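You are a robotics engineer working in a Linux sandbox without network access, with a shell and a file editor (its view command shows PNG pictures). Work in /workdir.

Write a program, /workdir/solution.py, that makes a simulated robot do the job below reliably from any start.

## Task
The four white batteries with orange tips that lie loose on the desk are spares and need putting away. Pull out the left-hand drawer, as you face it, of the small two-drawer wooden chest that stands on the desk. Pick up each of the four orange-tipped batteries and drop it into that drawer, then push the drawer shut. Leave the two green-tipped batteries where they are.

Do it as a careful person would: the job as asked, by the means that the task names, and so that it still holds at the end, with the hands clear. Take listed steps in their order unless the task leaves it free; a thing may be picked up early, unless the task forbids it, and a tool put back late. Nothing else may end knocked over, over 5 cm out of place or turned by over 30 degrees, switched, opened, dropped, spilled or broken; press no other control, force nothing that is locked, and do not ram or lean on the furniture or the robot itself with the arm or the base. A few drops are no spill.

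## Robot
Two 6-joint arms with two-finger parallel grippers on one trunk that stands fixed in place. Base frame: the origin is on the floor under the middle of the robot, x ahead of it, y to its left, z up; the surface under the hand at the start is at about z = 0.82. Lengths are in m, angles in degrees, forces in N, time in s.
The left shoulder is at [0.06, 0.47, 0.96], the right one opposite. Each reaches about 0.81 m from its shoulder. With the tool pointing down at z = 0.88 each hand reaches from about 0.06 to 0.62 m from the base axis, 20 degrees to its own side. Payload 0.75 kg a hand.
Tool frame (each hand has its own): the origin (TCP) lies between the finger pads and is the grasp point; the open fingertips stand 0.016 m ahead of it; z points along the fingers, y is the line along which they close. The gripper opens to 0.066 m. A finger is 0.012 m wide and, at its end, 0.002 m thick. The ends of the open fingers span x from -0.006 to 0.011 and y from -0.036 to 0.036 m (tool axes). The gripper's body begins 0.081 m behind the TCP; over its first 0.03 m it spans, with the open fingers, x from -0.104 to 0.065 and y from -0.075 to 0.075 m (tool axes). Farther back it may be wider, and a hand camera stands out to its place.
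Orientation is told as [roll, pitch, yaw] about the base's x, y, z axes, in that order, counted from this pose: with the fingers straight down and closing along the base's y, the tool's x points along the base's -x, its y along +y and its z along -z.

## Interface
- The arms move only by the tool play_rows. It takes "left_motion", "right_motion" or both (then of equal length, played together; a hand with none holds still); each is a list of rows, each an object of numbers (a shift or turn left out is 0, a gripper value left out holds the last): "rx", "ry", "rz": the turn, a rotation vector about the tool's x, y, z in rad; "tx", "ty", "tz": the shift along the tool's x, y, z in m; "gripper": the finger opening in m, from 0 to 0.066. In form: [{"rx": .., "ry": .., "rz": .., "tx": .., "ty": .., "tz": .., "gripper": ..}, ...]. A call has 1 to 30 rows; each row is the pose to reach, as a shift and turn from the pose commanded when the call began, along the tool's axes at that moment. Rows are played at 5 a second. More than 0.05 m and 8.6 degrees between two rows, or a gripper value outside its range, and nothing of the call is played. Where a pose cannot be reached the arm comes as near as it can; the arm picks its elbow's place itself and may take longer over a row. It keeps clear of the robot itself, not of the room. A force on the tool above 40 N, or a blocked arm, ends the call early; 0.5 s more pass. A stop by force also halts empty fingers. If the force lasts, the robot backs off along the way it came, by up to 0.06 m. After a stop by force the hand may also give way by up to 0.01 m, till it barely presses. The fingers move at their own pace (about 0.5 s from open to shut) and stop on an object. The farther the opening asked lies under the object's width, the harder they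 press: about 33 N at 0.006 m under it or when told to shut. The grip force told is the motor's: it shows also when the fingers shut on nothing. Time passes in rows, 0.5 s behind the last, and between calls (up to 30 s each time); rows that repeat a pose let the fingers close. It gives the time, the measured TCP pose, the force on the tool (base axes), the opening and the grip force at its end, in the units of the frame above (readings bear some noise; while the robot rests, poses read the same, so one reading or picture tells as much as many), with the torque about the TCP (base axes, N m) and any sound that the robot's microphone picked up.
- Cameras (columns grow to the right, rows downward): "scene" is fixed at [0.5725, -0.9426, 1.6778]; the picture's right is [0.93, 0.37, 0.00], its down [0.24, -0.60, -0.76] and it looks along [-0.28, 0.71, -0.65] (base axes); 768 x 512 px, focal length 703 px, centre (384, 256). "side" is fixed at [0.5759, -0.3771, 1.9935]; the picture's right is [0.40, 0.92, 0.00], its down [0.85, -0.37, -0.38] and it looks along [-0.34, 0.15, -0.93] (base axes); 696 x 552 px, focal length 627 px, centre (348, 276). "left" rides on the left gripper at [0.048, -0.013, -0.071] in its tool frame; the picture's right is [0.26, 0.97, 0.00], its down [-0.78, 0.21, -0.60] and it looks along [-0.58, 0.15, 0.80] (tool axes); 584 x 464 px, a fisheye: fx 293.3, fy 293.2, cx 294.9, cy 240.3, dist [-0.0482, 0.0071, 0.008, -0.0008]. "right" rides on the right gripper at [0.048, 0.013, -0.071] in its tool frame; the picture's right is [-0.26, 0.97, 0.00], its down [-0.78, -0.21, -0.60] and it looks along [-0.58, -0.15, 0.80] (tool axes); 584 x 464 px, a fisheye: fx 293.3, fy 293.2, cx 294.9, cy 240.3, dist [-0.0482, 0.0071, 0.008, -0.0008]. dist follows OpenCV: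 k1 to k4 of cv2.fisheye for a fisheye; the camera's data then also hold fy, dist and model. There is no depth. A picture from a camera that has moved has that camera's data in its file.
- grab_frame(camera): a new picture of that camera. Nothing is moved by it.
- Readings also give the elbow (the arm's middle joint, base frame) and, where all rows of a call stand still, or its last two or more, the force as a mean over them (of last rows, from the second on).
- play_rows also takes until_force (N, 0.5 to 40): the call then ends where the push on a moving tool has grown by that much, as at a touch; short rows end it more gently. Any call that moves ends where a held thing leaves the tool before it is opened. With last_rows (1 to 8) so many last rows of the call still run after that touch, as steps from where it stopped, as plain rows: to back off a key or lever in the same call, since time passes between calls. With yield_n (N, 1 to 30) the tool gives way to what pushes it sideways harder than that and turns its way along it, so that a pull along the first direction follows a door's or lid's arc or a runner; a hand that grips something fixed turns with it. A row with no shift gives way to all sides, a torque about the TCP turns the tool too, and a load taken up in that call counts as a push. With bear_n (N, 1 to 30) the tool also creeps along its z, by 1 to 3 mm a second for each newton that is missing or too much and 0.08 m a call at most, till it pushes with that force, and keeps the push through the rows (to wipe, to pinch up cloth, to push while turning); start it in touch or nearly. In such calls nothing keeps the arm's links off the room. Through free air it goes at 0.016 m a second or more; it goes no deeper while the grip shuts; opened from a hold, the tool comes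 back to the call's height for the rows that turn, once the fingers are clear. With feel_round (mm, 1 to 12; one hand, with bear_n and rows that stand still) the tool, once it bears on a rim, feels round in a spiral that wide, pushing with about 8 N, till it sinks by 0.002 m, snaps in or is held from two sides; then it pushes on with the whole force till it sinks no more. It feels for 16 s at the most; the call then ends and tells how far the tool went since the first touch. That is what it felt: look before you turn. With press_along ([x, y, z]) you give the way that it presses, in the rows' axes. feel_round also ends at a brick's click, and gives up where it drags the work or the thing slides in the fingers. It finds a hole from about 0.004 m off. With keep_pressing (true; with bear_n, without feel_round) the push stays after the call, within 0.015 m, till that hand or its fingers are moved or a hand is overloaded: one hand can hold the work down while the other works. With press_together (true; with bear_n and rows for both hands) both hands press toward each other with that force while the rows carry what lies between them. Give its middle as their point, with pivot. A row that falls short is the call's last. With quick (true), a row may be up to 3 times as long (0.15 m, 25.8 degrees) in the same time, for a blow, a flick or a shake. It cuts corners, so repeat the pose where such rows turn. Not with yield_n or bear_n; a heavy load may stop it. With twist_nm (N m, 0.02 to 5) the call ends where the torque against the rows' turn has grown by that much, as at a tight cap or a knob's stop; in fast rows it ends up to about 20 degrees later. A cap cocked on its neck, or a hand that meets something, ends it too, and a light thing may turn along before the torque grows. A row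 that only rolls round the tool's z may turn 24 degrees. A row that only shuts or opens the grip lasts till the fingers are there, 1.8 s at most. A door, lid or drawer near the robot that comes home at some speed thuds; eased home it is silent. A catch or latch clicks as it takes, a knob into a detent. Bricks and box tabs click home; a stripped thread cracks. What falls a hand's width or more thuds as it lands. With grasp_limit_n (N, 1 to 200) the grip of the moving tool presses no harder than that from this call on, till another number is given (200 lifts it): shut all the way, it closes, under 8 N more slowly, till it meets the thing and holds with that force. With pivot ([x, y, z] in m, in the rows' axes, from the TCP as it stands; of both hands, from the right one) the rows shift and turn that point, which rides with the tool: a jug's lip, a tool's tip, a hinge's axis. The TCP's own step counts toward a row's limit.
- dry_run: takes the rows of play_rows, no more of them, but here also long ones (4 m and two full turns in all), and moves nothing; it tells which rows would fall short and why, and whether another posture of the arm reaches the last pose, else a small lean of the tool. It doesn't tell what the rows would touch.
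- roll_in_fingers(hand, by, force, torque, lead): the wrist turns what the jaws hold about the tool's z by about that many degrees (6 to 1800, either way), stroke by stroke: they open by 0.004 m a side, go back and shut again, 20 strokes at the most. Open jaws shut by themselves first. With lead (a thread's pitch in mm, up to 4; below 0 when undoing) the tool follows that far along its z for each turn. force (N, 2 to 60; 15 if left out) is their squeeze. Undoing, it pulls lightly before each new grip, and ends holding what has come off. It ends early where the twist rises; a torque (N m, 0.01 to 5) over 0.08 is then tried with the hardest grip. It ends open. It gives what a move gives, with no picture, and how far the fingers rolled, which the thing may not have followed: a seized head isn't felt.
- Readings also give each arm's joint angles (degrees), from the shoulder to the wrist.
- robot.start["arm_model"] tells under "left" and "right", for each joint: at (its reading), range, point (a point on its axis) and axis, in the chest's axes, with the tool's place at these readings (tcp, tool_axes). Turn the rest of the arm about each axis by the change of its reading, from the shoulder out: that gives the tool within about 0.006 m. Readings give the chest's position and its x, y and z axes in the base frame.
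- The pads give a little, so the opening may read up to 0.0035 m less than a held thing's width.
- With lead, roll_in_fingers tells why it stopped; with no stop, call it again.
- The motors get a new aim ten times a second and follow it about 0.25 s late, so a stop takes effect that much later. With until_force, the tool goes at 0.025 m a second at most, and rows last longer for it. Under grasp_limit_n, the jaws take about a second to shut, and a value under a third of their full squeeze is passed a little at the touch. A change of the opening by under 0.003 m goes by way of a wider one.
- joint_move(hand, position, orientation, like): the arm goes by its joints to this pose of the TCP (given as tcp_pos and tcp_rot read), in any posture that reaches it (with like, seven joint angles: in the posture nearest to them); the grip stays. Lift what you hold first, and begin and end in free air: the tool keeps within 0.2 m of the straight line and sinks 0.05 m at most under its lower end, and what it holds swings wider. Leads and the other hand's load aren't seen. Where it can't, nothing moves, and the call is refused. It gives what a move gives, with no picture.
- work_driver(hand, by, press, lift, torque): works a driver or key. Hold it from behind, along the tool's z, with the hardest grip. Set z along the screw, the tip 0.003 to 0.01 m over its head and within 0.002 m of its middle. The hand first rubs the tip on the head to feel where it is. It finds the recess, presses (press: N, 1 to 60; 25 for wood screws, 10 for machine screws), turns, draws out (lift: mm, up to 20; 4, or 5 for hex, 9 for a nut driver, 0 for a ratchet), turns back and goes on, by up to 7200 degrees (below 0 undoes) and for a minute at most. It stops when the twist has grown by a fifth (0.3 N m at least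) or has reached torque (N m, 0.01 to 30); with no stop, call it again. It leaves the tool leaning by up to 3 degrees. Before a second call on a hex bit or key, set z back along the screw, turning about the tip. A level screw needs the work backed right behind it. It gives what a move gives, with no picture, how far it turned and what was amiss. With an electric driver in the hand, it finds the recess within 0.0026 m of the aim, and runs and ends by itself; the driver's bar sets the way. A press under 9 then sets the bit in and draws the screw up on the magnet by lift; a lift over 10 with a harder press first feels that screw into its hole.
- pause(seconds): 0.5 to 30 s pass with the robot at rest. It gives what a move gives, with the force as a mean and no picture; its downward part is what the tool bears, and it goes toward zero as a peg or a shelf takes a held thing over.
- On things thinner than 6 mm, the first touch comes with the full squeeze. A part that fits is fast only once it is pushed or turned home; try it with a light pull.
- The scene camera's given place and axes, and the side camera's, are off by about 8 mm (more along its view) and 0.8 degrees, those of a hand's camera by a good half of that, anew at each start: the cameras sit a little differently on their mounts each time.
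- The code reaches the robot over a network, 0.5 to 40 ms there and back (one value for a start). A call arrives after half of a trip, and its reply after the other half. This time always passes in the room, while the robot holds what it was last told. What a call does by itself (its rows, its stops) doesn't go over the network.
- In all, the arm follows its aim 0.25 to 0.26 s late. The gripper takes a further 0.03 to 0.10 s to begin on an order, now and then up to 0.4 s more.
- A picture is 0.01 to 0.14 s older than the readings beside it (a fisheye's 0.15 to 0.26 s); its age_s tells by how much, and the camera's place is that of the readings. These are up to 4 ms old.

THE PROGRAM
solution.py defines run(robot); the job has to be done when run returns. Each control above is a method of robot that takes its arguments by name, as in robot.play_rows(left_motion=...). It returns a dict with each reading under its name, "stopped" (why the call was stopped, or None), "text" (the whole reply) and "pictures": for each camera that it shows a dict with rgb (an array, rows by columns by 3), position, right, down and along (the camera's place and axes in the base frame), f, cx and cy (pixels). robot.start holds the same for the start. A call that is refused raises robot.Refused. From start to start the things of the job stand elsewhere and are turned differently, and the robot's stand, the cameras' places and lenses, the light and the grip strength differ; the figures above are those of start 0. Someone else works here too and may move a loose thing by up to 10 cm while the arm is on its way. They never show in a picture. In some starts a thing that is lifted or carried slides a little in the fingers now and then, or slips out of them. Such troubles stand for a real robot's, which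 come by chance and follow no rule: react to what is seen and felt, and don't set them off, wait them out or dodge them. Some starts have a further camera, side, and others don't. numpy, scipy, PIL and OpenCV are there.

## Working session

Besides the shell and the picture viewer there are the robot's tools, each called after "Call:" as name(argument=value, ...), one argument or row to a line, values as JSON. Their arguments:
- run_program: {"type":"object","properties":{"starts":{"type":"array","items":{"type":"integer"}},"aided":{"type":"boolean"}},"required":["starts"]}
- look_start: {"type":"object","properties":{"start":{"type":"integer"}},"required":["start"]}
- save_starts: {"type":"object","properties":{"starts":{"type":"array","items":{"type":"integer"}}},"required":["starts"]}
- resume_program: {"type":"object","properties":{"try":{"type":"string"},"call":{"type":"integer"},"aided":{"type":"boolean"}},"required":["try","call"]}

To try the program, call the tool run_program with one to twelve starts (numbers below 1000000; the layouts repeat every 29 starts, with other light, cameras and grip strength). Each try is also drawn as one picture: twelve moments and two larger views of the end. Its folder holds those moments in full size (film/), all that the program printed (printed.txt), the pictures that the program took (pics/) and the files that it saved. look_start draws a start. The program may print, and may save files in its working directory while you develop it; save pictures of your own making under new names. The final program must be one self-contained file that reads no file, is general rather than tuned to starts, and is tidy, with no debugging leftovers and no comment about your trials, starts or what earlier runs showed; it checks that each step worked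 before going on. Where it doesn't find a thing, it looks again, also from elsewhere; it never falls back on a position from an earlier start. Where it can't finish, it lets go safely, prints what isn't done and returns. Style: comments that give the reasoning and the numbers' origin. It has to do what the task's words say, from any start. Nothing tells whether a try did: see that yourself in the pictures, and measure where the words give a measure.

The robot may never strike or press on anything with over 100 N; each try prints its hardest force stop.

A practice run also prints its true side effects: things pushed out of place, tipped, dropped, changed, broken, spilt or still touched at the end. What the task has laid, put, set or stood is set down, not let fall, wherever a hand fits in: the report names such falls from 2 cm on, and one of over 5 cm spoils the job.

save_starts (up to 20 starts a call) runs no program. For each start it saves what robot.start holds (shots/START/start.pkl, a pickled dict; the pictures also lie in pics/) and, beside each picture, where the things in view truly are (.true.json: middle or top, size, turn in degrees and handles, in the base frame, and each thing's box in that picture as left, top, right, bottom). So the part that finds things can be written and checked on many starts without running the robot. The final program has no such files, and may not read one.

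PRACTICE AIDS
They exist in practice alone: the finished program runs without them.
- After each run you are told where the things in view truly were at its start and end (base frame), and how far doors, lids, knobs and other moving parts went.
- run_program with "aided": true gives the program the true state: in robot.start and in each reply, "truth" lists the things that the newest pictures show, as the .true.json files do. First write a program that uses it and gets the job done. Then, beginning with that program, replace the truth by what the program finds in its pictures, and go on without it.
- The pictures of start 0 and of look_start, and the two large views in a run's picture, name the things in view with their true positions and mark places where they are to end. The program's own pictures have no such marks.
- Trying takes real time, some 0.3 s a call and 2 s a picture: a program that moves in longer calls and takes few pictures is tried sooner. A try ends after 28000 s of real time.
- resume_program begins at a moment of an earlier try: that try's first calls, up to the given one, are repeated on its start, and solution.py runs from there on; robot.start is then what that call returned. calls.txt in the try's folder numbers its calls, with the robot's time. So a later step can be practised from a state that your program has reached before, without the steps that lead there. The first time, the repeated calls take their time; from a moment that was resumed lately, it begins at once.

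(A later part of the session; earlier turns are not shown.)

```bash
cd /workdir && cat src/g_job.py dbg.py
```

```text
def same_cell(a, b):
    """Two cameras may place one battery some centimetres apart, but they agree on which way its cap points."""
    return distance(a, b) < 0.07 and abs(wrapped(a[2] - b[2])) < 25


def opening_for(cell, neighbours):
    """Wide enough to forgive 18 mm of error, but so that a finger comes down halfway to the next battery."""
    opening = 0.05
    for other in neighbours:
        points = other[:2] + np.outer(np.linspace(-0.025, 0.025, 11), direction(other[2])) - cell[:2]
        beside = abs(points @ direction(cell[2])) < 0.022
        opening = min([opening, *abs(points[beside] @ direction(cell[2] + 90))])
    return max(opening, 0.03)


# A battery in the fingers: the arm, how the hand was tilted along it, and a place where it can be laid down.
Load = collections.namedtuple("Load", "arm tilt spot")


class Job:
    def __init__(self, robot):
        self.robot, self.reading = robot, robot.start
        self.left, self.right = Arm(self, "left"), Arm(self, "right")
        self.chest = None
        self.shut_touch = None  # the right hand's pose with its fingertips on the shut drawer
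        self.drop_pose = None  # where it lets batteries go; known only while the drawer stands open
        self.cells = []  # the batteries known to lie on the desk
        self.misses = []  # the poses of grasps that came to nothing
        self.load = None
        self.stored = 0

    def use(self, arm):
        """Clear the way for an arm."""
        (self.left if arm is self.right else self.right).park()
        return arm

    # The chest and its drawer

    def find_chest(self):
        """Look ahead from just above the chest's height, at places along the desk, until both knobs show."""
        for arm, y in ((self.right, -0.25), (self.right, -0.1), (self.right, -0.42), (self.left, 0.1), (self.left, 0.3)):
            for x, z, lean in ((0.28, 1.03, 52), (0.24, 1.08, 42)):
                self.use(arm).travel(np.array([x, y, z, lean, 0, 0]), grip=WIDE)
                found = chest_in(arm.look())
                if found:
                    self.chest = Chest(*found)
                    return
        raise Trouble("the chest was not found")

    def knob_pose(self, knob):
        return np.r_[knob, KNOB_LEAN * direction(self.chest.yaw), self.chest.yaw]

    def face_knob(self):
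        """Line the open right hand up with the knob, by sight. Returns the pose in which it has the knob."""
        arm, chest = self.use(self.right), self.chest
        # A drawer may have stayed farther in than the hand took it to be, but not farther out.
        places = [chest.point(KNOB[0] - out, 0, KNOB[2]) for out in np.linspace(chest.out, 0, 5)]
        for back, aside in ((0.10, 0), (0.13, 0.04), (0.13, -0.04)):
            arm.travel(backed(self.knob_pose(places[0] + chest.point(0, aside) - chest.origin), back), grip=WIDE)
            knob = knob_in(arm.look(), places, chest.yaw)
            if knob is not None:
                break
        for _ in range(5):
            if knob is None:
                raise Trouble("the drawer's knob does not show")
            miss = arm.offset(backed(self.knob_pose(knob), HOVER))
            if all(abs(miss) < (0.008, 0.005, 0.02)):
                break
            arm.move(backed(self.knob_pose(knob), HOVER), step=0.02, hold=1)
            knob = knob_in(arm.look(), [knob], chest.yaw)
        else:
            raise Trouble("the hand did not line up with the knob")
        return self.knob_pose(knob)

    def open_drawer(self):
        arm = self.right
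        arm.land(self.face_knob())
        self.shut_touch = arm.pose
        arm.set_fingers(0)
        if not 0.015 < arm.width < 0.025:
            raise Trouble("the fingers missed the knob")
        gripped, yaw = arm.pose, self.chest.yaw
        # The hand gives way sideways, so that the runners decide the exact direction. It trails its command by
        # about 1 cm, so this brings the drawer to just short of its stop.
        arm.go(gripped - (TRAVEL + 0.004) * np.r_[direction(yaw), 0, 0, 0, 0], step=0.01, yield_n=4)
        way = (gripped - arm.pose)[:2]
        out = float(np.linalg.norm(way))
        # Touch tells where the chest stands better than sight did, and a long pull tells how it is turned.
        self.chest = Chest(gripped, heading(way) if out > 0.1 else yaw, out)
        if arm.width < 0.012 or out < TRAVEL - 0.025:
            raise Trouble("the drawer did not come all the way out")
        arm.set_fingers(WIDE)
        arm.back_off()
        self.find_drop_pose()

    def find_drop_pose(self):
        """Centre the empty hand over the open drawer by sight, in the posture in which it will come with a battery.

        It is turned half round, so that the gripper's long bracket points away from the chest.
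        """
        arm, chest = self.right, self.chest
        middle = np.r_[chest.point(0.073 - chest.out, 0), 0, 0, chest.yaw + 180]
        shifts = []
        for height in (TRANSIT, 1.015, 0.99):
            (arm.move if shifts else arm.travel)(at_height(middle, height), grip=WIDE)
            shift = rim_in(arm.look(), chest)
            if shift is not None:
                shifts.append(shift)
        if len(shifts) < 2:
            raise Trouble("the open drawer does not show from above")
        # The height comes from the rim's apparent size, which is good for a centimetre at the most.
        shift = np.clip(np.median(shifts, axis=0), (-1, -1, -0.01), (1, 1, 0.01))
        self.drop_pose = at_height(middle, DROP_HEIGHT) + np.r_[shift, 0, 0, 0]

    def shut_drawer(self):
        """Push with the open fingertips, to either side of the knob, until they stop where they first met it."""
        arm, chest = self.right, self.chest
        self.drop_pose = None
        arm.move(backed(self.face_knob(), 0.004), step=0.01)
        ahead = np.r_[direction(chest.yaw), 0, 0, 0, 0]

        def still_out():
            return (self.shut_touch - arm.pose) @ ahead

        arm.go(arm.pose + max(still_out() - 0.03, 0) * ahead, step=0.01)
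        # The last 3 cm go at 1 cm a second, to ease it home. 18 N is more than friction and runners need.
        for force in (18, 25):
            met = arm.go(arm.pose + (still_out() + 0.025) * ahead, step=0.002, until_force=force)
            chest.out = 0.0 if met and still_out() < 0.006 else max(still_out(), 0.006)
            if chest.out == 0:
                arm.back_off()
                return
        raise Trouble("the drawer did not shut")

    # Finding the batteries

    def cells_on_desk(self, view, middle, radius, strict=True):
        return [cell for cell in cells_in(view, middle, radius, strict) if not self.chest.hides(cell, view.place)]

    def views_of_desk(self, search):
        """The fixed cameras; in a search also the hands, from more and more places round the chest."""
        self.left.park()
        self.right.park()
        for camera in ("side", "scene"):
            if camera in self.robot.start["pictures"]:
                yield View(self.robot.grab_frame(camera=camera)["pictures"][camera])
        lookouts = ((self.left, -0.16, 0.30, 0, -15), (self.left, -0.05, 0.25, 15, -15),
                    (self.left, -0.13, 0.20, 0, -100), (self.left, -0.14, 0.60, 0, -15),
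                    (self.right, -0.17, 0.10, 0, 15), (self.right, -0.17, -0.20, 0, 15),
                    (self.right, -0.13, -0.45, 0, 15))
        for arm, x, y, lean, yaw in lookouts if search else ():
            self.use(arm).travel(np.r_[self.chest.point(x, y, 1.12), lean, 0, self.chest.yaw + yaw], grip=WIDE)
            yield arm.look()

    def survey(self):
        """List the batteries on the desk afresh, from as many views as it takes to find those still missing."""
        missing = WANTED - self.stored
        for view in self.views_of_desk(search=missing > 0):
            known = list(self.cells)
            for cell in self.cells_on_desk(view, np.array([0.4, 0.0]), 0.8):
                twins = [other for other in known if same_cell(cell, other)]
                if twins:
                    twin = min(twins, key=lambda other: distance(cell, other))
                    known = [other for other in known if other is not twin]
                elif sum(distance(cell, miss) < 0.05 for miss in self.misses) < 4 and self.grasps(cell, 0):
                    self.cells.append(cell)
            if 0 < missing <= len(self.cells):
                break

    def sight(self, view, cell, within):
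        """A known battery as a hand's view shows it, or None, and its neighbours.

        Within a few centimetres of where it lay, nothing else can be mistaken for it, so a likely match will do.
        """
        seen = self.cells_on_desk(view, cell, within + 0.1, strict=within > 0.05)
        # Alike in place and heading is best, but a battery that has been moved may have been turned as well.
        seen.sort(key=lambda other: distance(cell, other) + 0.04 * (not same_cell(cell, other)))
        return (seen[0], seen[1:]) if seen and distance(cell, seen[0]) < within else (None, seen)

    # Handling the batteries

    def grasps(self, cell, out):
        """Each arm's best grasp of a battery with the drawer so far out, where it has one with 15 mm of room."""
        planned = {arm: plan_grasp(arm.shoulder, cell, self.chest, out, shunned=self.misses)
                   for arm in (self.left, self.right)}
        return {arm: grasp for arm, grasp in planned.items() if grasp and grasp.room > 0.015}

    def cramped(self, cell):
        """Whether a battery has to be moved, with the drawer shut, before it can be taken with the drawer open.

        Once the drawer stands open, a poorer grasp is put up with before it is shut again for this.
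        """
        shut, opened = (max((grasp.merit for grasp in self.grasps(cell, out).values()), default=-np.inf)
                        for out in (0, self.chest.out or TRAVEL))
        return opened < min(FAIR + (5 if self.drop_pose is None else -7), shut - 5)

    def free_spot(self, arm, cell):
        """A bare place where this arm can lay the battery, best so that the right hand can take it; or None."""
        chest = self.chest
        self.use(arm).travel(np.r_[chest.point(-0.21, 0.22, 1.06), 0, 0, chest.yaw], grip=WIDE)
        view = arm.look()
        seen, _ = self.sight(view, cell, 0.05)
        plan, margin = bare_margin(view, chest.point(-0.19, 0.22), [] if seen is None else [seen])
        places = np.array([[chest.point(x, y)[:2] for x in np.arange(-0.275, -0.11, 0.02)]
                           for y in np.arange(0.14, 0.41, 0.02)])
        # A battery in line with the right arm lets that hand tilt out for it; 10 degrees more swing the gripper's
        # rail away from the drawer.
        spots = np.dstack([places, heading(places - self.right.shoulder[:2]) + 10])

        def merits(hand, out):
            """Averaged over 2 cm each way, since the battery comes to lie that far from where it is aimed."""
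            grasps = [plan_grasp(hand.shoulder, spot, chest, out, thorough=False) for spot in spots.reshape(-1, 3)]
            grid = np.reshape([grasp.merit if grasp else 0.0 for grasp in grasps], spots.shape[:2])
            return np.minimum(grid, cv2.blur(grid, (3, 3)))

        # Second best is a place from which the left hand can pass it on later.
        later = np.maximum(merits(self.right, TRAVEL), merits(self.left, TRAVEL) - FAIR)
        merit, free = np.minimum(merits(arm, chest.out), later), plan.at(margin, places)
        # 4 cm from anything else, the desk's edge included, is half a battery and the error of laying it.
        score = np.where((merit > FAIR - 5) & (free > 0.04), merit + 400 * np.minimum(free, 0.07), 0)
        return spots.reshape(-1, 3)[score.argmax()] if score.any() else None

    def approach(self, arm, cell, grasp):
        """Look at a battery from high up, along the fingers as they will grip it, and if need be from two sides.

        It may have been moved by 10 cm since it was last seen, and the cameras disagree by 3 cm more.
        """
        lookout = backed(grasp.pose, (TRANSIT - TOUCH) / -axes_of(grasp.pose)[0][2, 2])
        for turn in (0, 70, -70):
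            self.use(arm).travel(lookout + [0, 0, 0, 0, 0, turn], grip=WIDE)
            seen, neighbours = self.sight(arm.look(), cell, 0.13)
            if seen is not None:
                return seen, neighbours
        raise Trouble("a battery was not where it had been seen")

    def pick(self, arm, cell, planned, spot):
        """Pick a battery up, unless a closer look shows that this calls for a new plan."""
        self.cells = [other for other in self.cells if other is not cell]
        try:
            cell, neighbours = self.approach(arm, cell, planned)
            grasp = self.grasps(cell, self.chest.out).get(arm)
            if grasp is None or grasp.merit < planned.merit - 20:
                self.cells.append(cell)
                return
            planned, pose = grasp, grasp.pose.copy()
            arm.travel(backed(pose, HOVER), grip=opening_for(cell, neighbours))
            for _ in range(4):
                cell, _ = self.sight(arm.look(), cell, 0.04)
                if cell is None:
                    raise Trouble("a battery was gone when the hand came close")
                pose[:2] = cell[:2] + grasp.slide * direction(cell[2])
                pose[5] += (cell[2] + grasp.skew - pose[5] + 90) % 180 - 90
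                if all(abs(arm.offset(pose)[:2]) < (0.008, 0.005)):
                    break
                arm.move(backed(pose, HOVER), step=0.01, hold=1)
            arm.land(pose)
            arm.set_fingers(0)
            if not arm.holds_cell():
                raise Trouble("the fingers missed a battery")
        except Trouble:
            self.misses.append(planned.pose)
            raise
        self.load = Load(arm, grasp.tilt, cell if spot is None else spot)
        self.misses = [miss for miss in self.misses if distance(miss, cell) > 0.05]
        arm.back_off()

    def check_load(self):
        if not self.load.arm.holds_cell():
            raise Trouble("a battery slipped out of the fingers")

    def lay_down(self):
        """Set the battery down on its spot, with the hand tilted as it was at the grip so that it lies level."""
        arm, tilt, spot = self.load
        lay = plan_grasp(arm.shoulder, spot, self.chest, self.chest.out, thorough=False, best_tilt=tilt)
        if lay is None:
            raise Trouble("there is no way to lay the battery down")
        self.check_load()
        arm.travel(backed(lay.pose, HOVER + 0.015))
        self.check_load()
        arm.land(lay.pose)
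        self.check_load()
        arm.set_fingers(0.03)
        self.load = None
        arm.back_off()
        # Which end the cap is at doesn't matter to the grip; the next look finds that out again.
        self.cells.append(spot)

    def drop_in(self):
        """Let the battery go inside the drawer, where it can neither miss nor bounce out."""
        # Left and right by turns, a battery's width apart, so that they don't pile up to the fingers.
        aside = 0.008 * (-1)**self.stored * direction(self.chest.yaw + 90)
        arm, drop = self.right, self.drop_pose + np.r_[aside, 0, 0, 0, 0]
        self.check_load()
        arm.move(at_height(arm.pose, TRANSIT))
        arm.move(np.r_[drop[:2], TRANSIT, 0, 0, arm.pose[5]])
        arm.move(at_height(drop, TRANSIT))
        arm.move(at_height(drop, 0.99))
        self.check_load()
        arm.go(drop, until_force=20)
        self.check_load()
        if arm.pose[2] > drop[2] + 0.03:
            self.drop_pose = None
            raise Trouble("the hand did not get down into the drawer")
        # The fingers widen towards the rail; at this opening they still pass the walls by 1 cm.
        arm.set_fingers(0.026)
        self.load = None
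        self.stored += 1
        arm.move(at_height(arm.pose, TRANSIT), step=0.03)

    # The job as a whole

    def handle_next(self):
        """With batteries known to lie on the desk: take one, or bring the drawer to where one can be taken."""
        cramped = [cell for cell in self.cells if self.cramped(cell)]
        if self.drop_pose is not None and len(cramped) < len(self.cells):
            cells = [cell for cell in self.cells if not any(cell is other for other in cramped)]
        elif self.chest.out > 0:
            return self.shut_drawer()
        elif cramped:
            cells = cramped
        else:
            return self.open_drawer()

        def direct(arm):
            return arm is self.right and self.drop_pose is not None

        def rank(choice):
            """What can go straight into the drawer comes first, then what lies where others have to be laid."""
            cell, arm, grasp = choice
            return grasp.merit + 50 * (direct(arm) and grasp.merit > FAIR) - 50 * distance(cell, self.right.shoulder)

        choices = [(cell, *item) for cell in cells for item in self.grasps(cell, self.chest.out).items()]
        for cell, arm, grasp in sorted(choices, key=rank, reverse=True):
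            spot = None if direct(arm) else self.free_spot(arm, cell)
            if direct(arm) or spot is not None:
                return self.pick(arm, cell, grasp, spot)
        raise Trouble("there is no room to take a battery, or to lay it down")

    def work(self):
        """Do what is due next, until the drawer is shut and a fresh look over the desk finds no battery."""
        if self.chest is None:
            self.find_chest()
        # An untroubled job takes about 25 such steps.
        for _ in range(60):
            if self.load and self.load.arm is self.right and self.drop_pose is not None:
                self.drop_in()
            elif self.load:
                self.lay_down()
            elif self.cells:
                self.handle_next()
            else:
                self.survey()
                if not self.cells and self.chest.out == 0:
                    return
                if not self.cells:
                    self.shut_drawer()
        raise Trouble("the work makes no headway")

    def regroup(self):
        """After a trouble, free the hands and raise them. Things may have moved, so they will be sought anew."""
        self.cells = []
        for arm in (self.left, self.right):
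            if self.load and self.load.arm is arm:
                arm.go(hold=2)
                if not arm.holds_cell():
                    self.load = None
            if arm.pose[2] < TRANSIT - 0.02:
                if not (self.load and self.load.arm is arm) and arm.width < 0.026:
                    arm.go(grip=0.03, hold=2)
                arm.back_off()
                arm.move(at_height(arm.pose, TRANSIT))

    def tries(self, *steps):
        """Run steps until one goes wrong. Returns whether all went well."""
        try:
            for step in steps:
                step()
            return True
        except (Trouble, self.robot.Refused) as trouble:
            print("Trouble:", trouble)
            return False

    def run(self):
        if not any(self.tries(self.regroup, self.work) for _ in range(12)):
            self.tries(self.regroup)
            if self.load:
                self.tries(self.lay_down)
            if self.chest and self.chest.out > 0 and not self.load:
                self.tries(self.shut_drawer)
            self.tries(self.regroup, self.left.park, self.right.park)
        if self.stored < WANTED:
            print(f"Not done: only {self.stored} of the {WANTED} batteries are known to be in the drawer.")
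        if self.chest and self.chest.out > 0:
            print("Not done: the drawer is not shut.")


def run(robot):
    Job(robot).run()


# ---- debug patch (not part of the final program)
import pickle as _pickle
_LOG = open("log.txt", "w")
_N = [0]
_JOB = []
def _r(i):
    if isinstance(i, (np.ndarray, float, np.floating)): return np.round(i, 3).tolist()
    if isinstance(i, Arm): return i.name
    if isinstance(i, View): return "view"
    if isinstance(i, Chest): return "chest"
    if isinstance(i, (list, tuple)): return [_r(j) for j in i]
    return i
def _log(*items):
    print(*[_r(i) for i in items], file=_LOG, flush=True)
class _Robot:
    def __init__(self, robot):
        self._robot = robot
    def __getattr__(self, name):
        return getattr(self._robot, name)
    def play_rows(self, **k):
        r = self._robot.play_rows(**k)
        _N[0] += 1
        name = "left" if "left_motion" in k else "right"
        pose = pose_of(r[name + "_tcp_pos"], tool_axes(r[name + "_tcp_rot"]))
        err = np.round((pose - _T[0])[:3] * 1000).astype(int).tolist() if _T[0] is not None else ""
        heard = [l for l in r["text"].split("\n") if "heard" in l]
        _log(f"#{_N[0]} t={r['t']:.1f}", name[0], np.round(pose[:3], 3), np.round(pose[3:]).astype(int).tolist(), "err", err, "F", np.round(r[name + "_force"]).astype(int).tolist(), "w", str(r[name + "_width"]),
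             {a: b for a, b in k.items() if "motion" not in a} or "", (r["stopped"] or "")[:130], *heard)
        return r
    def grab_frame(self, **k):
        _N[0] += 1
        _log(f"#{_N[0]} picture", k["camera"])
        return self._robot.grab_frame(**k)
_T = [None]
_go = Arm.go
def _go2(self, target=None, *a, **k):
    _T[0] = self.pose if target is None else target
    return _go(self, target, *a, **k)
Arm.go = _go2
def _dump(view):
    ch = _JOB and _JOB[0].chest
    _pickle.dump((dict(vars(view), rgb=view.rgb.astype(np.uint8)), vars(ch) if ch else None), open(f"v{_N[0]:03d}.pkl", "wb"))
def _wrap(name, dump=True, show=lambda r: r):
    f = globals()[name]
    def g(*a, **k):
        if dump: _dump(a[0])
        r = f(*a, **k)
        _log("  ", name, "->", show(r))
        return r
    globals()[name] = g
for _n in ("chest_in", "knob_in", "rim_in", "cells_in"): _wrap(_n)
_wrap("bare_margin", show=lambda r: "")
def _method(cls, name, result=False):
    f = getattr(cls, name)
    def g(self, *a, **k):
        if not result: _log(">>", name, *a)
        try:
            r = f(self, *a, **k)
        except Trouble as t:
            if not getattr(t, "told", 0): _log("TROUBLE", t)
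            t.told = 1
            raise
        if result: _log("  ", name, "=", r)
        return r
    setattr(cls, name, g)
for _n in ("find_chest", "open_drawer", "shut_drawer", "survey", "pick", "lay_down", "drop_in", "regroup", "handle_next"): _method(Job, _n)
_method(Job, "free_spot", True)
_drop = Job.drop_in
def _drop2(self):
    _drop(self)
    self.right.move(grip=WIDE, hold=1)
    _dump(self.right.look())
    _log("   DRAWER", self.stored, f"v{_N[0]:03d}.pkl")
Job.drop_in = _drop2
def run(robot):
    job = Job(_Robot(robot))
    _JOB.append(job)
    job.run()
    _log("mounts", job.left.mount, job.right.mount)
    print("stored", job.stored, "t", job.reading["t"], "calls", _N[0])
```

Call:
run_program(
  starts=[19,31,33,53,37,46],
)

```text
start 19: the program ran to its end; ended at 418 s after 226 calls; force stops 0; side effects: none; picture: runs/014_start19/film.png
truly, at the start (base frame, m): battery drawer middle [0.638, -0.123, 0.887], slid to 0.0 (shut 0.0, open 0.165); orange-tipped rechargeable cell middle [0.379, -0.004, 0.827], turned 75.0 degrees; orange-tipped rechargeable cell middle [0.455, 0.131, 0.827], turned 128.0 degrees; orange-tipped rechargeable cell middle [0.484, 0.041, 0.827], turned 49.0 degrees; orange-tipped rechargeable cell middle [0.363, 0.062, 0.827], turned -174.0 degrees; microfibre cloth middle [0.642, -0.142, 0.984], its own corners [[0.534, -0.04, 0.984], [0.539, -0.245, 0.984], [0.745, -0.24, 0.985], [0.74, -0.036, 0.985]], 100% lying open; headphone plug middle [0.55, 0.232, 0.826], turned -90.0 degrees; instant print middle [0.575, -0.378, 0.981], turned -86.0 degrees
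truly, at the end (base frame, m): battery drawer middle [0.638, -0.123, 0.887], slid to -0.0 (shut 0.0, open 0.165); orange-tipped rechargeable cell middle [0.607, -0.175, 0.863], turned -90.0 degrees; instant print middle [0.575, -0.378, 0.981], turned -86.0 degrees; orange cassette middle [0.545, 0.46, 0.825], turned -85.0 degrees; green-tipped rechargeable cell middle [0.554, 0.358, 0.827], turned -82.0 degrees; instant print middle [0.665, -0.38, 0.981], turned -92.0 degrees; green-tipped rechargeable cell middle [0.563, 0.318, 0.827], turned -102.0 degrees; instant print middle [0.668, -0.322, 0.981], turned -88.0 degrees
truly, parts that move: battery drawer slides from 0 (shut) to 165 (open) mm: 0 at the start, 0 to 165 on the way, -0 at the end; adapter drawer slides from 0 (shut) to 165 (open) mm: 0 at the start, 0 to 0 on the way, 0 at the end; tempo knob turns from 0 (shut) to 270 (open) degrees: 68 at the start, 68 to 68 on the way, 68 at the end
Trouble: stopped in row 4 (right hand): the force on the tool changed by as much as was asked
stored 4 t 417.7 calls 226

start 31: the program ran to its end; ended at 411 s after 243 calls; force stops 0; side effects: none; picture: runs/014_start31/film.png
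truly, at the start (base frame, m): battery drawer middle [0.638, -0.123, 0.887], slid to 0.0 (shut 0.0, open 0.165); orange-tipped rechargeable cell middle [0.462, 0.191, 0.827], turned -174.0 degrees; orange-tipped rechargeable cell middle [0.424, 0.25, 0.827], turned 109.0 degrees; orange-tipped rechargeable cell middle [0.319, 0.057, 0.827], turned 70.0 degrees; orange-tipped rechargeable cell middle [0.372, 0.169, 0.827], turned -170.0 degrees; headphone plug middle [0.55, 0.232, 0.826], turned -90.0 degrees; instant print middle [0.575, -0.378, 0.981], turned -86.0 degrees; headphone cord middle [0.596, 0.127, 0.823]; green-tipped rechargeable cell middle [0.563, 0.318, 0.827], turned -102.0 degrees; green-tipped rechargeable cell middle [0.554, 0.358, 0.827], turned -82.0 degrees
truly, at the end (base frame, m): battery drawer middle [0.638, -0.123, 0.887], slid to -0.0 (shut 0.0, open 0.165); orange-tipped rechargeable cell middle [0.57, -0.13, 0.863], turned 91.0 degrees; instant print middle [0.575, -0.378, 0.981], turned -86.0 degrees; orange cassette middle [0.545, 0.46, 0.825], turned -85.0 degrees; instant print middle [0.665, -0.38, 0.981], turned -92.0 degrees; green-tipped rechargeable cell middle [0.554, 0.358, 0.827], turned -82.0 degrees; yellow lead plug middle [0.568, 0.58, 0.826], turned -90.0 degrees; instant print middle [0.668, -0.322, 0.981], turned -88.0 degrees; green-tipped rechargeable cell middle [0.563, 0.318, 0.827], turned -102.0 degrees; red lead plug middle [0.558, 0.66, 0.826], turned -90.0 degrees
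truly, parts that move: battery drawer slides from 0 (shut) to 165 (open) mm: 0 at the start, 0 to 161 on the way, -0 at the end; adapter drawer slides from 0 (shut) to 165 (open) mm: 0 at the start, 0 to 0 on the way, 0 at the end; tempo knob turns from 0 (shut) to 270 (open) degrees: 68 at the start, 68 to 68 on the way, 68 at the end; metronome start key slides from 0 (shut) to 2 (open) mm: -0 at the start, -0 to -0 on the way, -0 at the end
Trouble: the fingers missed a battery
Trouble: the fingers missed a battery
stored 4 t 411.1 calls 243

start 33: the program ran to its end; ended at 378 s after 210 calls; force stops 1, the hardest at 40 N; side effects: none; picture: runs/014_start33/film.png
truly, at the start (base frame, m): battery drawer middle [0.588, -0.123, 0.887], slid to 0.0 (shut 0.0, open 0.165); orange-tipped rechargeable cell middle [0.272, 0.113, 0.827], turned 136.0 degrees; orange-tipped rechargeable cell middle [0.354, 0.228, 0.827], turned -131.0 degrees; orange-tipped rechargeable cell middle [0.332, 0.105, 0.827], turned 55.0 degrees; orange-tipped rechargeable cell middle [0.22, 0.259, 0.827], turned 110.0 degrees; headphone plug middle [0.5, 0.232, 0.826], turned -90.0 degrees; instant print middle [0.525, -0.378, 0.981], turned -86.0 degrees; green-tipped rechargeable cell middle [0.513, 0.318, 0.827], turned -102.0 degrees; headphone cord middle [0.546, 0.127, 0.823]; microphone head middle [0.686, -0.585, 1.114], turned to 0.0 degrees (shut 0.0, open 45.0); green-tipped rechargeable cell middle [0.504, 0.358, 0.827], turned -82.0 degrees; ribbed chrome microphone middle [0.686, -0.586, 1.019], turned -78.0 degrees; guitar pick middle [0.578, 0.284, 0.821], turned -60.0 degrees; bass knob middle [0.639, -0.633, 0.876], turned to 135.0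 degrees (shut 0.0, open 270.0); input trim knob middle [0.638, -0.796, 0.934], turned to 135.0 degrees (shut 0.0, open 270.0); instant print middle [0.615, -0.38, 0.981], turned -92.0 degrees
truly, at the end (base frame, m): battery drawer middle [0.588, -0.123, 0.887], slid to -0.0 (shut 0.0, open 0.165); orange-tipped rechargeable cell middle [0.541, -0.14, 0.874], turned 88.0 degrees; instant print middle [0.525, -0.378, 0.981], turned -86.0 degrees; orange cassette middle [0.495, 0.46, 0.825], turned -85.0 degrees; instant print middle [0.615, -0.38, 0.981], turned -92.0 degrees; green-tipped rechargeable cell middle [0.504, 0.358, 0.827], turned -82.0 degrees; yellow lead plug middle [0.518, 0.58, 0.826], turned -90.0 degrees; instant print middle [0.618, -0.322, 0.981], turned -88.0 degrees; green-tipped rechargeable cell middle [0.513, 0.318, 0.827], turned -102.0 degrees; red lead plug middle [0.508, 0.66, 0.826], turned -90.0 degrees; adapter drawer middle [0.588, -0.308, 0.887], slid to 0.0 (shut 0.0, open 0.165); microphone head middle [0.686, -0.585, 1.114], turned to 0.0 degrees (shut 0.0, open 45.0); ribbed chrome microphone middle [0.686, -0.586, 1.019], turned -78.0 degrees; metronome start key middle [0.61, 0.421, 0.847], slid to -0.0 (shut 0.0, open 0.002); tempo knob middle [0.614, 0.384, 0.853], turned to 68.0 degrees (shut 0.0, open 270.0); input load knob middle [0.639, -0.575, 0.876], turned to 190.0 degrees (shut 0.0, open 270.0)
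truly, parts that move: battery drawer slides from 0 (shut) to 165 (open) mm: 0 at the start, 0 to 160 on the way, -0 at the end; microphone head turns from 0 (shut) to 45 (open) degrees: 0 at the start, 0 to 0 on the way, 0 at the end; bass knob turns from 0 (shut) to 270 (open) degrees: 135 at the start, 135 to 135 on the way, 135 at the end; input trim knob turns from 0 (shut) to 270 (open) degrees: 135 at the start, 135 to 135 on the way, 135 at the end; metronome start key slides from 0 (shut) to 2 (open) mm: -0 at the start, -0 to -0 on the way, -0 at the end; tempo knob turns from 0 (shut) to 270 (open) degrees: 68 at the start, 68 to 68 on the way, 68 at the end; adapter drawer slides from 0 (shut) to 165 (open) mm: 0 at the start, 0 to 0 on the way, 0 at the end; input load knob turns from 0 (shut) to 270 (open) degrees: 190 at the start, 190 to 190 on the way, 190 at the end
Trouble: stopped in row 11 (right hand): the force on the tool passed its limit at 40 N (the readings are from after the stop)
stored 4 t 377.7 calls 210

start 53: the program ran to its end; ended at 231 s after 130 calls; force stops 0; side effects: none; picture: runs/014_start53/film.png
truly, at the start (base frame, m): battery drawer middle [0.588, -0.273, 0.887], slid to 0.0 (shut 0.0, open 0.165); orange-tipped rechargeable cell middle [0.225, -0.025, 0.827], turned 6.0 degrees; orange-tipped rechargeable cell middle [0.301, -0.076, 0.827], turned -37.0 degrees; orange-tipped rechargeable cell middle [0.42, -0.094, 0.827], turned 106.0 degrees; orange-tipped rechargeable cell middle [0.294, 0.14, 0.827], turned -55.0 degrees; microfibre cloth middle [0.592, -0.292, 0.984], its own corners [[0.484, -0.19, 0.984], [0.489, -0.395, 0.984], [0.695, -0.39, 0.985], [0.69, -0.186, 0.985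]], 100% lying open; tape record key middle [0.513, 0.629, 0.868], slid to -0.0 (shut 0.0, open 0.002); red lead plug middle [0.508, 0.51, 0.826], turned -90.0 degrees; yellow lead plug middle [0.518, 0.43, 0.826], turned -90.0 degrees; tape stop key middle [0.513, 0.663, 0.868], slid to -0.0 (shut 0.0, open 0.002); tape volume knob middle [0.552, 0.628, 0.871], turned to 135.0 degrees (shut 0.0, open 270.0); orange cassette middle [0.495, 0.31, 0.825], turned -85.0 degrees; tape rewind key middle [0.513, 0.697, 0.868], slid to -0.0 (shut 0.0, open 0.002); instant print middle [0.525, -0.528, 0.981], turned -86.0 degrees; tape play key middle [0.513, 0.731, 0.868], slid to -0.0 (shut 0.0, open 0.002)
truly, at the end (base frame, m): battery drawer middle [0.588, -0.273, 0.887], slid to -0.0 (shut 0.0, open 0.165); orange-tipped rechargeable cell middle [0.541, -0.294, 0.863], turned -75.0 degrees; orange-tipped rechargeable cell middle [0.539, -0.256, 0.863], turned 88.0 degrees; orange-tipped rechargeable cell middle [0.546, -0.27, 0.863], turned -90.0 degrees; orange-tipped rechargeable cell middle [0.521, -0.284, 0.867], turned -104.0 degrees; instant print middle [0.525, -0.528, 0.981], turned -86.0 degrees; instant print middle [0.618, -0.472, 0.981], turned -88.0 degrees; instant print middle [0.615, -0.53, 0.981], turned -92.0 degrees; microfibre cloth middle [0.592, -0.292, 0.984], its own corners [[0.484, -0.19, 0.984], [0.489, -0.395, 0.984], [0.695, -0.39, 0.985], [0.69, -0.186, 0.985]], 100% lying open; tape record key middle [0.513, 0.629, 0.868], slid to -0.0 (shut 0.0, open 0.002); red lead plug middle [0.508, 0.51, 0.826], turned -90.0 degrees; adapter drawer middle [0.588, -0.458, 0.887], slid to 0.0 (shut 0.0, open 0.165); yellow lead plug middle [0.518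, 0.43, 0.826], turned -90.0 degrees; tape stop key middle [0.513, 0.663, 0.868], slid to -0.0 (shut 0.0, open 0.002); tape volume knob middle [0.552, 0.628, 0.871], turned to 135.0 degrees (shut 0.0, open 270.0); orange cassette middle [0.495, 0.31, 0.825], turned -85.0 degrees
truly, parts that move: battery drawer slides from 0 (shut) to 165 (open) mm: 0 at the start, 0 to 165 on the way, -0 at the end; tape record key slides from 0 (shut) to 2 (open) mm: -0 at the start, -0 to -0 on the way, -0 at the end; tape stop key slides from 0 (shut) to 2 (open) mm: -0 at the start, -0 to -0 on the way, -0 at the end; tape volume knob turns from 0 (shut) to 270 (open) degrees: 135 at the start, 135 to 135 on the way, 135 at the end; tape rewind key slides from 0 (shut) to 2 (open) mm: -0 at the start, -0 to -0 on the way, -0 at the end; tape play key slides from 0 (shut) to 2 (open) mm: -0 at the start, -0 to -0 on the way, -0 at the end; adapter drawer slides from 0 (shut) to 165 (open) mm: 0 at the start, 0 to 0 on the way, 0 at the end; tempo knob turns from 0 (shut) to 270 (open) degrees: 68 at the start, 68 to 68 on the way, 68 at the end
stored 4 t 231.2 calls 130

start 37: the program ran to its end; ended at 335 s after 185 calls; force stops 1, the hardest at 40 N; side effects: none; picture: runs/014_start37/film.png
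truly, at the start (base frame, m): battery drawer middle [0.588, -0.173, 0.887], slid to 0.0 (shut 0.0, open 0.165); orange-tipped rechargeable cell middle [0.245, 0.075, 0.827], turned -84.0 degrees; orange-tipped rechargeable cell middle [0.298, 0.234, 0.827], turned -166.0 degrees; orange-tipped rechargeable cell middle [0.389, -0.012, 0.827], turned 86.0 degrees; orange-tipped rechargeable cell middle [0.32, 0.111, 0.827], turned 131.0 degrees; headphone plug middle [0.5, 0.182, 0.826], turned -90.0 degrees; instant print middle [0.525, -0.428, 0.981], turned -86.0 degrees; headphone cord middle [0.546, 0.077, 0.823]; green-tipped rechargeable cell middle [0.513, 0.268, 0.827], turned -102.0 degrees; green-tipped rechargeable cell middle [0.504, 0.308, 0.827], turned -82.0 degrees; microphone head middle [0.686, -0.636, 1.114], turned to 0.0 degrees (shut 0.0, open 45.0)
truly, at the end (base frame, m): battery drawer middle [0.588, -0.173, 0.887], slid to -0.0 (shut 0.0, open 0.165); orange-tipped rechargeable cell middle [0.538, -0.187, 0.874], turned 87.0 degrees; instant print middle [0.525, -0.428, 0.981], turned -86.0 degrees; instant print middle [0.615, -0.43, 0.981], turned -92.0 degrees; orange cassette middle [0.495, 0.41, 0.825], turned -85.0 degrees; instant print middle [0.618, -0.372, 0.981], turned -88.0 degrees; yellow lead plug middle [0.518, 0.53, 0.826], turned -90.0 degrees; red lead plug middle [0.508, 0.61, 0.826], turned -90.0 degrees; green-tipped rechargeable cell middle [0.504, 0.308, 0.827], turned -82.0 degrees; adapter drawer middle [0.588, -0.358, 0.887], slid to 0.0 (shut 0.0, open 0.165); tape record key middle [0.513, 0.729, 0.868], slid to -0.0 (shut 0.0, open 0.002); green-tipped rechargeable cell middle [0.513, 0.268, 0.827],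 turned -102.0 degrees; microphone head middle [0.686, -0.636, 1.114], turned to 0.0 degrees (shut 0.0, open 45.0); metronome start key middle [0.61, 0.371, 0.847], slid to -0.0 (shut 0.0, open 0.002); microfibre cloth middle [0.592, -0.192, 0.984], its own corners [[0.484, -0.09, 0.984], [0.489, -0.295, 0.984], [0.695, -0.29, 0.985], [0.69, -0.086, 0.985]], 100% lying open; tape volume knob middle [0.552, 0.728, 0.871], turned to 135.0 degrees (shut 0.0, open 270.0)
truly, parts that move: battery drawer slides from 0 (shut) to 165 (open) mm: 0 at the start, 0 to 162.3 on the way, -0 at the end; microphone head turns from 0 (shut) to 45 (open) degrees: 0 at the start, 0 to 0 on the way, 0 at the end; tape record key slides from 0 (shut) to 2 (open) mm: -0 at the start, -0 to -0 on the way, -0 at the end; metronome start key slides from 0 (shut) to 2 (open) mm: -0 at the start, -0 to -0 on the way, -0 at the end; tape volume knob turns from 0 (shut) to 270 (open) degrees: 135 at the start, 135 to 135 on the way, 135 at the end; tape stop key slides from 0 (shut) to 2 (open) mm: -0 at the start, -0 to -0 on the way, -0 at the end; adapter drawer slides from 0 (shut) to 165 (open) mm: 0 at the start, 0 to 0 on the way, 0 at the end; tempo knob turns from 0 (shut) to 270 (open) degrees: 68 at the start, 68 to 68 on the way, 68 at the end
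Trouble: stopped in row 5 (right hand): the force on the tool passed its limit at 40 N (the readings are from after the stop)
stored 4 t 334.2 calls 185

start 46: the program ran to its end; ended at 347 s after 191 calls; force stops 0; side effects: none; picture: runs/014_start46/film.png
truly, at the start (base frame, m): battery drawer middle [0.588, -0.123, 0.887], slid to 0.0 (shut 0.0, open 0.165); orange-tipped rechargeable cell middle [0.285, 0.121, 0.827], turned 26.0 degrees; orange-tipped rechargeable cell middle [0.441, 0.277, 0.827], turned 64.0 degrees; orange-tipped rechargeable cell middle [0.383, 0.149, 0.827], turned 102.0 degrees; orange-tipped rechargeable cell middle [0.272, 0.176, 0.827], turned -98.0 degrees; instant print middle [0.525, -0.378, 0.981], turned -86.0 degrees; headphone plug middle [0.5, 0.232, 0.826], turned -90.0 degrees; microphone head middle [0.686, -0.586, 1.114], turned to 0.0 degrees (shut 0.0, open 45.0); ribbed chrome microphone middle [0.686, -0.586, 1.019], turned -78.0 degrees; headphone cord middle [0.546, 0.127, 0.823]; green-tipped rechargeable cell middle [0.513, 0.318, 0.827], turned -102.0 degrees; instant print middle [0.615, -0.38, 0.981], turned -92.0 degrees; bass knob middle [0.639, -0.633, 0.876], turned to 135.0 degrees (shut 0.0, open 270.0); input trim knob middle [0.638, -0.796, 0.934], turned to 135.0 degrees (shut 0.0, open 270.0); interface power button middle [0.645, -0.482, 0.928], slid to -0.0 (shut 0.0, open 0.002); input load knob middle [0.639, -0.575, 0.876], turned to 190.0 degrees (shut 0.0, open 270.0)
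truly, at the end (base frame, m): battery drawer middle [0.588, -0.123, 0.887], slid to -0.0 (shut 0.0, open 0.165); orange-tipped rechargeable cell middle [0.534, -0.17, 0.863], turned -97.0 degrees; instant print middle [0.525, -0.378, 0.981], turned -86.0 degrees; orange cassette middle [0.495, 0.46, 0.825], turned -85.0 degrees; instant print middle [0.615, -0.38, 0.981], turned -92.0 degrees; green-tipped rechargeable cell middle [0.504, 0.358, 0.827], turned -82.0 degrees; instant print middle [0.618, -0.322, 0.981], turned -88.0 degrees; yellow lead plug middle [0.518, 0.58, 0.826], turned -90.0 degrees; green-tipped rechargeable cell middle [0.513, 0.318, 0.827], turned -102.0 degrees; red lead plug middle [0.508, 0.66, 0.826], turned -90.0 degrees; adapter drawer middle [0.588, -0.308, 0.887], slid to 0.0 (shut 0.0, open 0.165); microphone head middle [0.686, -0.586, 1.114], turned to 0.0 degrees (shut 0.0, open 45.0); ribbed chrome microphone middle [0.686, -0.586, 1.019], turned -78.0 degrees; metronome start key middle [0.61, 0.421, 0.847], slid to -0.0 (shut 0.0, open 0.002); tempo knob middle [0.614, 0.384, 0.853], turned to 68.0 degrees (shut 0.0, open 270.0); input load knob middle [0.639, -0.575, 0.876], turned to 190.0 degrees (shut 0.0, open 270.0)
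truly, parts that move: battery drawer slides from 0 (shut) to 165 (open) mm: 0 at the start, 0 to 164.9 on the way, -0 at the end; microphone head turns from 0 (shut) to 45 (open) degrees: 0 at the start, 0 to 0 on the way, 0 at the end; bass knob turns from 0 (shut) to 270 (open) degrees: 135 at the start, 135 to 135 on the way, 135 at the end; input trim knob turns from 0 (shut) to 270 (open) degrees: 135 at the start, 135 to 135 on the way, 135 at the end; interface power button slides from 0 (shut) to 2 (open) mm: -0 at the start, -0 to -0 on the way, -0 at the end; input load knob turns from 0 (shut) to 270 (open) degrees: 190 at the start, 190 to 190 on the way, 190 at the end; metronome start key slides from 0 (shut) to 2 (open) mm: -0 at the start, -0 to -0 on the way, -0 at the end; tempo knob turns from 0 (shut) to 270 (open) degrees: 68 at the start, 68 to 68 on the way, 68 at the end
stored 4 t 346.9 calls 191
```

```bash
cd /workdir && for s in 19 31 33 37; do echo "=== $s"; grep -n -B14 -A6 TROUBLE runs/014_start$s/log.txt | cut -c1-230; done
```

```text
=== 19
120-#86 t=171.7 r [0.438, -0.128, 0.895] [0, 0, -180] err [0, 0, -1] F [3, 2, 7] w 0.012 {'until_force': 20} 
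121-#87 t=173.0 r [0.438, -0.129, 0.893] [0, 0, -180] err [0, -1, -2] F [3, 1, 5] w 0.0259  
122-#88 t=174.8 r [0.439, -0.126, 1.03] [-1, -1, -180] err [1, 3, -16] F [-7, -7, -8] w 0.0259  
123-#89 t=175.9 r [0.439, -0.126, 1.034] [-1, -1, -180] err [0, 0, 3] F [-9, -8, -8] w 0.066  
124-#90 picture right
125-   DRAWER 1 v090.pkl
126->> handle_next
127->> pick right [0.31, 0.132, 77.462] [[0.31, 0.132, 0.836, 11.067, 22.125, 77.462], 0.0, 0.0, 24.0, 0.05, 42.08] None
128-#91 t=181.2 r [0.266, 0.048, 1.043] [12, 21, 78] err [-1, 2, -3] F [7, 18, 6] w 0.066  
129-#92 picture right
130-   cells_in -> [[0.386, 0.048, 100.0], [0.333, 0.116, 268.0], [0.483, 0.122, 38.0]]
131-#93 t=182.6 r [0.32, 0.104, 1.06] [16, 30, 87] err [-3, -4, 14] F [-11, -23, -8] w 0.0499  
132-#94 t=183.6 r [0.325, 0.11, 1.02] [15, 27, 88] err [2, 1, 4] F [-4, -9, 1] w 0.0499  
133-#95 t=189.5 r [0.324, 0.107, 0.89] [12, 24, 88] err [0, -1, 14] F [-4, -9, -4] w 0.0499 {'until_force': 22} stopped in row 4 (right hand): the force on the tool changed by as much as was asked; the commanded pose now lies on t
134:TROUBLE stopped in row 4 (right hand): the force on the tool changed by as much as was asked
135->> regroup
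136-#96 t=190.9 r [0.314, 0.086, 0.935] [12, 23, 88] err [3, 3, -8] F [10, 22, 0] w 0.0499  
137-#97 t=192.0 r [0.313, 0.084, 1.042] [13, 24, 88] err [-1, -1, -4] F [2, 1, -7] w 0.0499  
138->> survey
139-#98 t=195.8 r [0.279, -0.476, 1.116] [0, 4, 0] err [-1, -6, -4] F [-2, 2, -9] w 0.066  
140-#99 picture side
=== 31
104-#73 t=127.5 r [0.308, 0.12, 0.874] [8, 29, 74] err [1, 4, -1] F [-8, -22, 1] w 0.0499  
105-#74 picture right
106-   cells_in -> [[0.318, 0.132, 74.0]]
107-#75 t=128.7 r [0.308, 0.112, 0.858] [8, 28, 74] err [-4, 1, -17] F [9, 22, -2] w 0.0499  
108-#76 picture right
109-   cells_in -> [[0.32, 0.134, 72.0]]
110-#77 t=129.9 r [0.313, 0.111, 0.87] [8, 29, 72] err [-1, -1, -5] F [11, 25, -4] w 0.0499  
111-#78 picture right
112-   cells_in -> [[0.319, 0.133, 72.0]]
113-#79 t=130.8 r [0.315, 0.116, 0.879] [9, 30, 71] err [1, 0, 15] F [-8, -16, -3] w 0.0499  
114-#80 t=134.7 r [0.326, 0.141, 0.845] [9, 30, 72] err [10, 19, -10] F [-12, -26, 8] w 0.0499 {'bear_n': 6} 
115-#81 t=136.2 r [0.326, 0.143, 0.845] [9, 30, 72] err [1, 2, 0] F [-12, -27, 10] w 0.0499 {'bear_n': 6} 
116-#82 t=137.0 r [0.326, 0.143, 0.845] [9, 31, 72] err [1, 3, -6] F [12, 23, 9] w 0.0497  
117-#83 t=138.6 r [0.315, 0.147, 0.845] [8, 31, 72] err [-12, 4, 0] F [0, 6, 4] w 0.0  
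118:TROUBLE the fingers missed a battery
119->> regroup
120-#84 t=139.9 r [0.324, 0.143, 0.845] [9, 30, 72] err [10, -4, 0] F [5, 8, 7] w 0.0299  
121-#85 t=141.2 r [0.312, 0.111, 0.867] [8, 28, 72] err [-3, -1, -29] F [10, 23, -5] w 0.0299  
122-#86 t=142.2 r [0.313, 0.111, 0.895] [9, 30, 72] err [-2, -1, -2] F [12, 26, -2] w 0.0299  
123-#87 t=143.6 r [0.313, 0.107, 1.04] [10, 32, 72] err [0, -4, -6] F [-1, -1, -8] w 0.0299  
124->> survey
--
261-#187 t=323.1 r [0.306, 0.122, 0.877] [9, 28, 73] err [3, 4, 2] F [-9, -23, 0] w 0.0499  
262-#188 picture right
263-   cells_in -> [[0.315, 0.132, 72.0]]
264-#189 t=324.4 r [0.305, 0.111, 0.853] [9, 27, 72] err [-3, 0, -22] F [10, 26, -5] w 0.0499  
265-#190 picture right
266-   cells_in -> [[0.318, 0.137, 72.0]]
267-#191 t=325.8 r [0.31, 0.112, 0.871] [9, 28, 72] err [0, -4, -4] F [3, 9, -4] w 0.0499  
268-#192 picture right
269-   cells_in -> [[0.315, 0.133, 74.0]]
270-#193 t=326.8 r [0.312, 0.117, 0.877] [10, 29, 73] err [3, 0, 12] F [-4, -11, -4] w 0.0499  
271-#194 t=330.7 r [0.321, 0.148, 0.846] [10, 31, 74] err [10, 25, -9] F [-11, -27, 7] w 0.0499 {'bear_n': 6} 
272-#195 t=332.3 r [0.321, 0.15, 0.846] [10, 31, 74] err [1, 2, 0] F [-11, -27, 8] w 0.0499 {'bear_n': 6} 
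273-#196 t=333.0 r [0.321, 0.15, 0.846] [11, 31, 74] err [1, 3, -6] F [12, 25, 8] w 0.0499  
274-#197 t=334.6 r [0.304, 0.154, 0.845] [9, 31, 75] err [-17, 5, -2] F [-5, 2, 5] w 0.0  
275:TROUBLE the fingers missed a battery
276->> regroup
277-#198 t=335.9 r [0.318, 0.149, 0.846] [10, 31, 74] err [13, -5, 1] F [5, 12, 6] w 0.0299  
278-#199 t=337.2 r [0.305, 0.115, 0.868] [9, 28, 75] err [-2, -3, -29] F [9, 23, -5] w 0.0299  
279-#200 t=338.2 r [0.307, 0.116, 0.894] [10, 31, 74] err [-1, -3, -3] F [5, 12, -7] w 0.0299  
280-#201 t=339.5 r [0.307, 0.113, 1.047] [11, 32, 74] err [0, -2, 1] F [-2, -2, -9] w 0.0299  
281->> survey
=== 33
75-#53 t=93.9 r [0.326, 0.084, 1.046] [19, 21, 146] err [-2, 4, 0] F [-12, -28, -11] w 0.05  
76-#54 t=94.9 r [0.329, 0.084, 1.022] [19, 19, 146] err [1, 3, 6] F [1, 4, 6] w 0.05  
77-#55 t=101.2 r [0.329, 0.08, 0.881] [15, 11, 146] err [1, -1, 2] F [1, 2, 5] w 0.05 {'until_force': 22} 
78-#56 t=102.1 r [0.329, 0.08, 0.874] [15, 11, 146] err [1, -1, -4] F [6, 10, 5] w 0.05  
79-#57 picture right
80-   cells_in -> [[0.336, 0.098, 324.0]]
81-#58 t=103.3 r [0.324, 0.086, 0.874] [15, 11, 144] err [0, -3, -4] F [-12, -29, -2] w 0.05  
82-#59 picture right
83-   cells_in -> [[0.337, 0.1, 324.0]]
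84-#60 t=104.3 r [0.325, 0.09, 0.878] [15, 12, 144] err [0, 0, 0] F [-11, -30, -3] w 0.05  
85-#61 picture right
86-   cells_in -> [[0.337, 0.099, 324.0]]
87-#62 t=105.4 r [0.327, 0.095, 0.868] [15, 12, 144] err [-2, 2, 1] F [-12, -30, -3] w 0.05  
88-#63 t=108.0 r [0.337, 0.101, 0.843] [15, 12, 144] err [6, 6, -14] F [-2, -7, -2] w 0.05 {'bear_n': 6} stopped in row 11 (right hand): the force on the tool passed its limit at 40 N (the readings are from after the stop); the co
89:TROUBLE stopped in row 11 (right hand): the force on the tool passed its limit at 40 N (the readings are from after the stop)
90->> regroup
91-#64 t=109.3 r [0.323, 0.088, 0.884] [15, 11, 144] err [1, -1, -15] F [13, 30, -1] w 0.05  
92-#65 t=110.9 r [0.322, 0.085, 1.042] [20, 22, 144] err [-1, -3, -4] F [5, 15, 1] w 0.05  
93->> survey
94-#66 t=115.6 r [0.279, -0.474, 1.121] [0, 3, 0] err [-1, -4, 1] F [-6, 2, -11] w 0.066  
95-#67 picture side
=== 37
61-#44 t=73.1 r [0.38, -0.175, 1.027] [-1, -2, -180] err [1, -2, 2] F [8, 6, -2] w 0.0658  
62-#45 picture right
63-   DRAWER 1 v045.pkl
64->> handle_next
65->> pick right [0.315, 0.109, 40.0] [[0.315, 0.109, 0.836, 9.932, 16.166, 40.0], 0.0, 0.0, 18.0, 0.05, 44.6] None
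66-#46 t=79.3 r [0.275, 0.045, 1.062] [11, 17, 40] err [-2, -3, 16] F [-8, -23, -10] w 0.0658  
67-#47 picture right
68-   cells_in -> [[0.39, -0.031, 352.0], [0.327, 0.094, 36.0], [0.311, 0.213, 100.0]]
69-#48 t=81.3 r [0.314, 0.09, 0.881] [14, 11, 36] err [-2, 4, 2] F [-10, -26, 0] w 0.0498  
70-#49 picture right
71-   cells_in -> [[0.39, -0.023, 354.0], [0.326, 0.102, 38.0]]
72-#50 t=82.3 r [0.318, 0.094, 0.866] [15, 10, 37] err [0, -2, -1] F [-11, -25, 0] w 0.0498  
73-#51 t=85.8 r [0.328, 0.107, 0.834] [15, 11, 38] err [7, 9, -22] F [-15, -31, 11] w 0.0499 {'bear_n': 6} 
74-#52 t=87.5 r [0.328, 0.109, 0.835] [15, 12, 38] err [1, 1, 0] F [-4, -6, 0] w 0.0498 {'bear_n': 6} stopped in row 5 (right hand): the force on the tool passed its limit at 40 N (the readings are from after the stop); the comman
75:TROUBLE stopped in row 5 (right hand): the force on the tool passed its limit at 40 N (the readings are from after the stop)
76->> regroup
77-#53 t=88.8 r [0.313, 0.097, 0.875] [15, 11, 39] err [0, 1, -17] F [13, 31, -2] w 0.0498  
78-#54 t=90.3 r [0.311, 0.093, 1.04] [20, 22, 38] err [-2, -5, -6] F [0, 1, -7] w 0.0498  
79->> survey
80-#55 t=94.0 r [0.282, -0.475, 1.114] [1, 4, 0] err [2, -5, -6] F [-6, 2, -10] w 0.0658  
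81-#56 picture side
```

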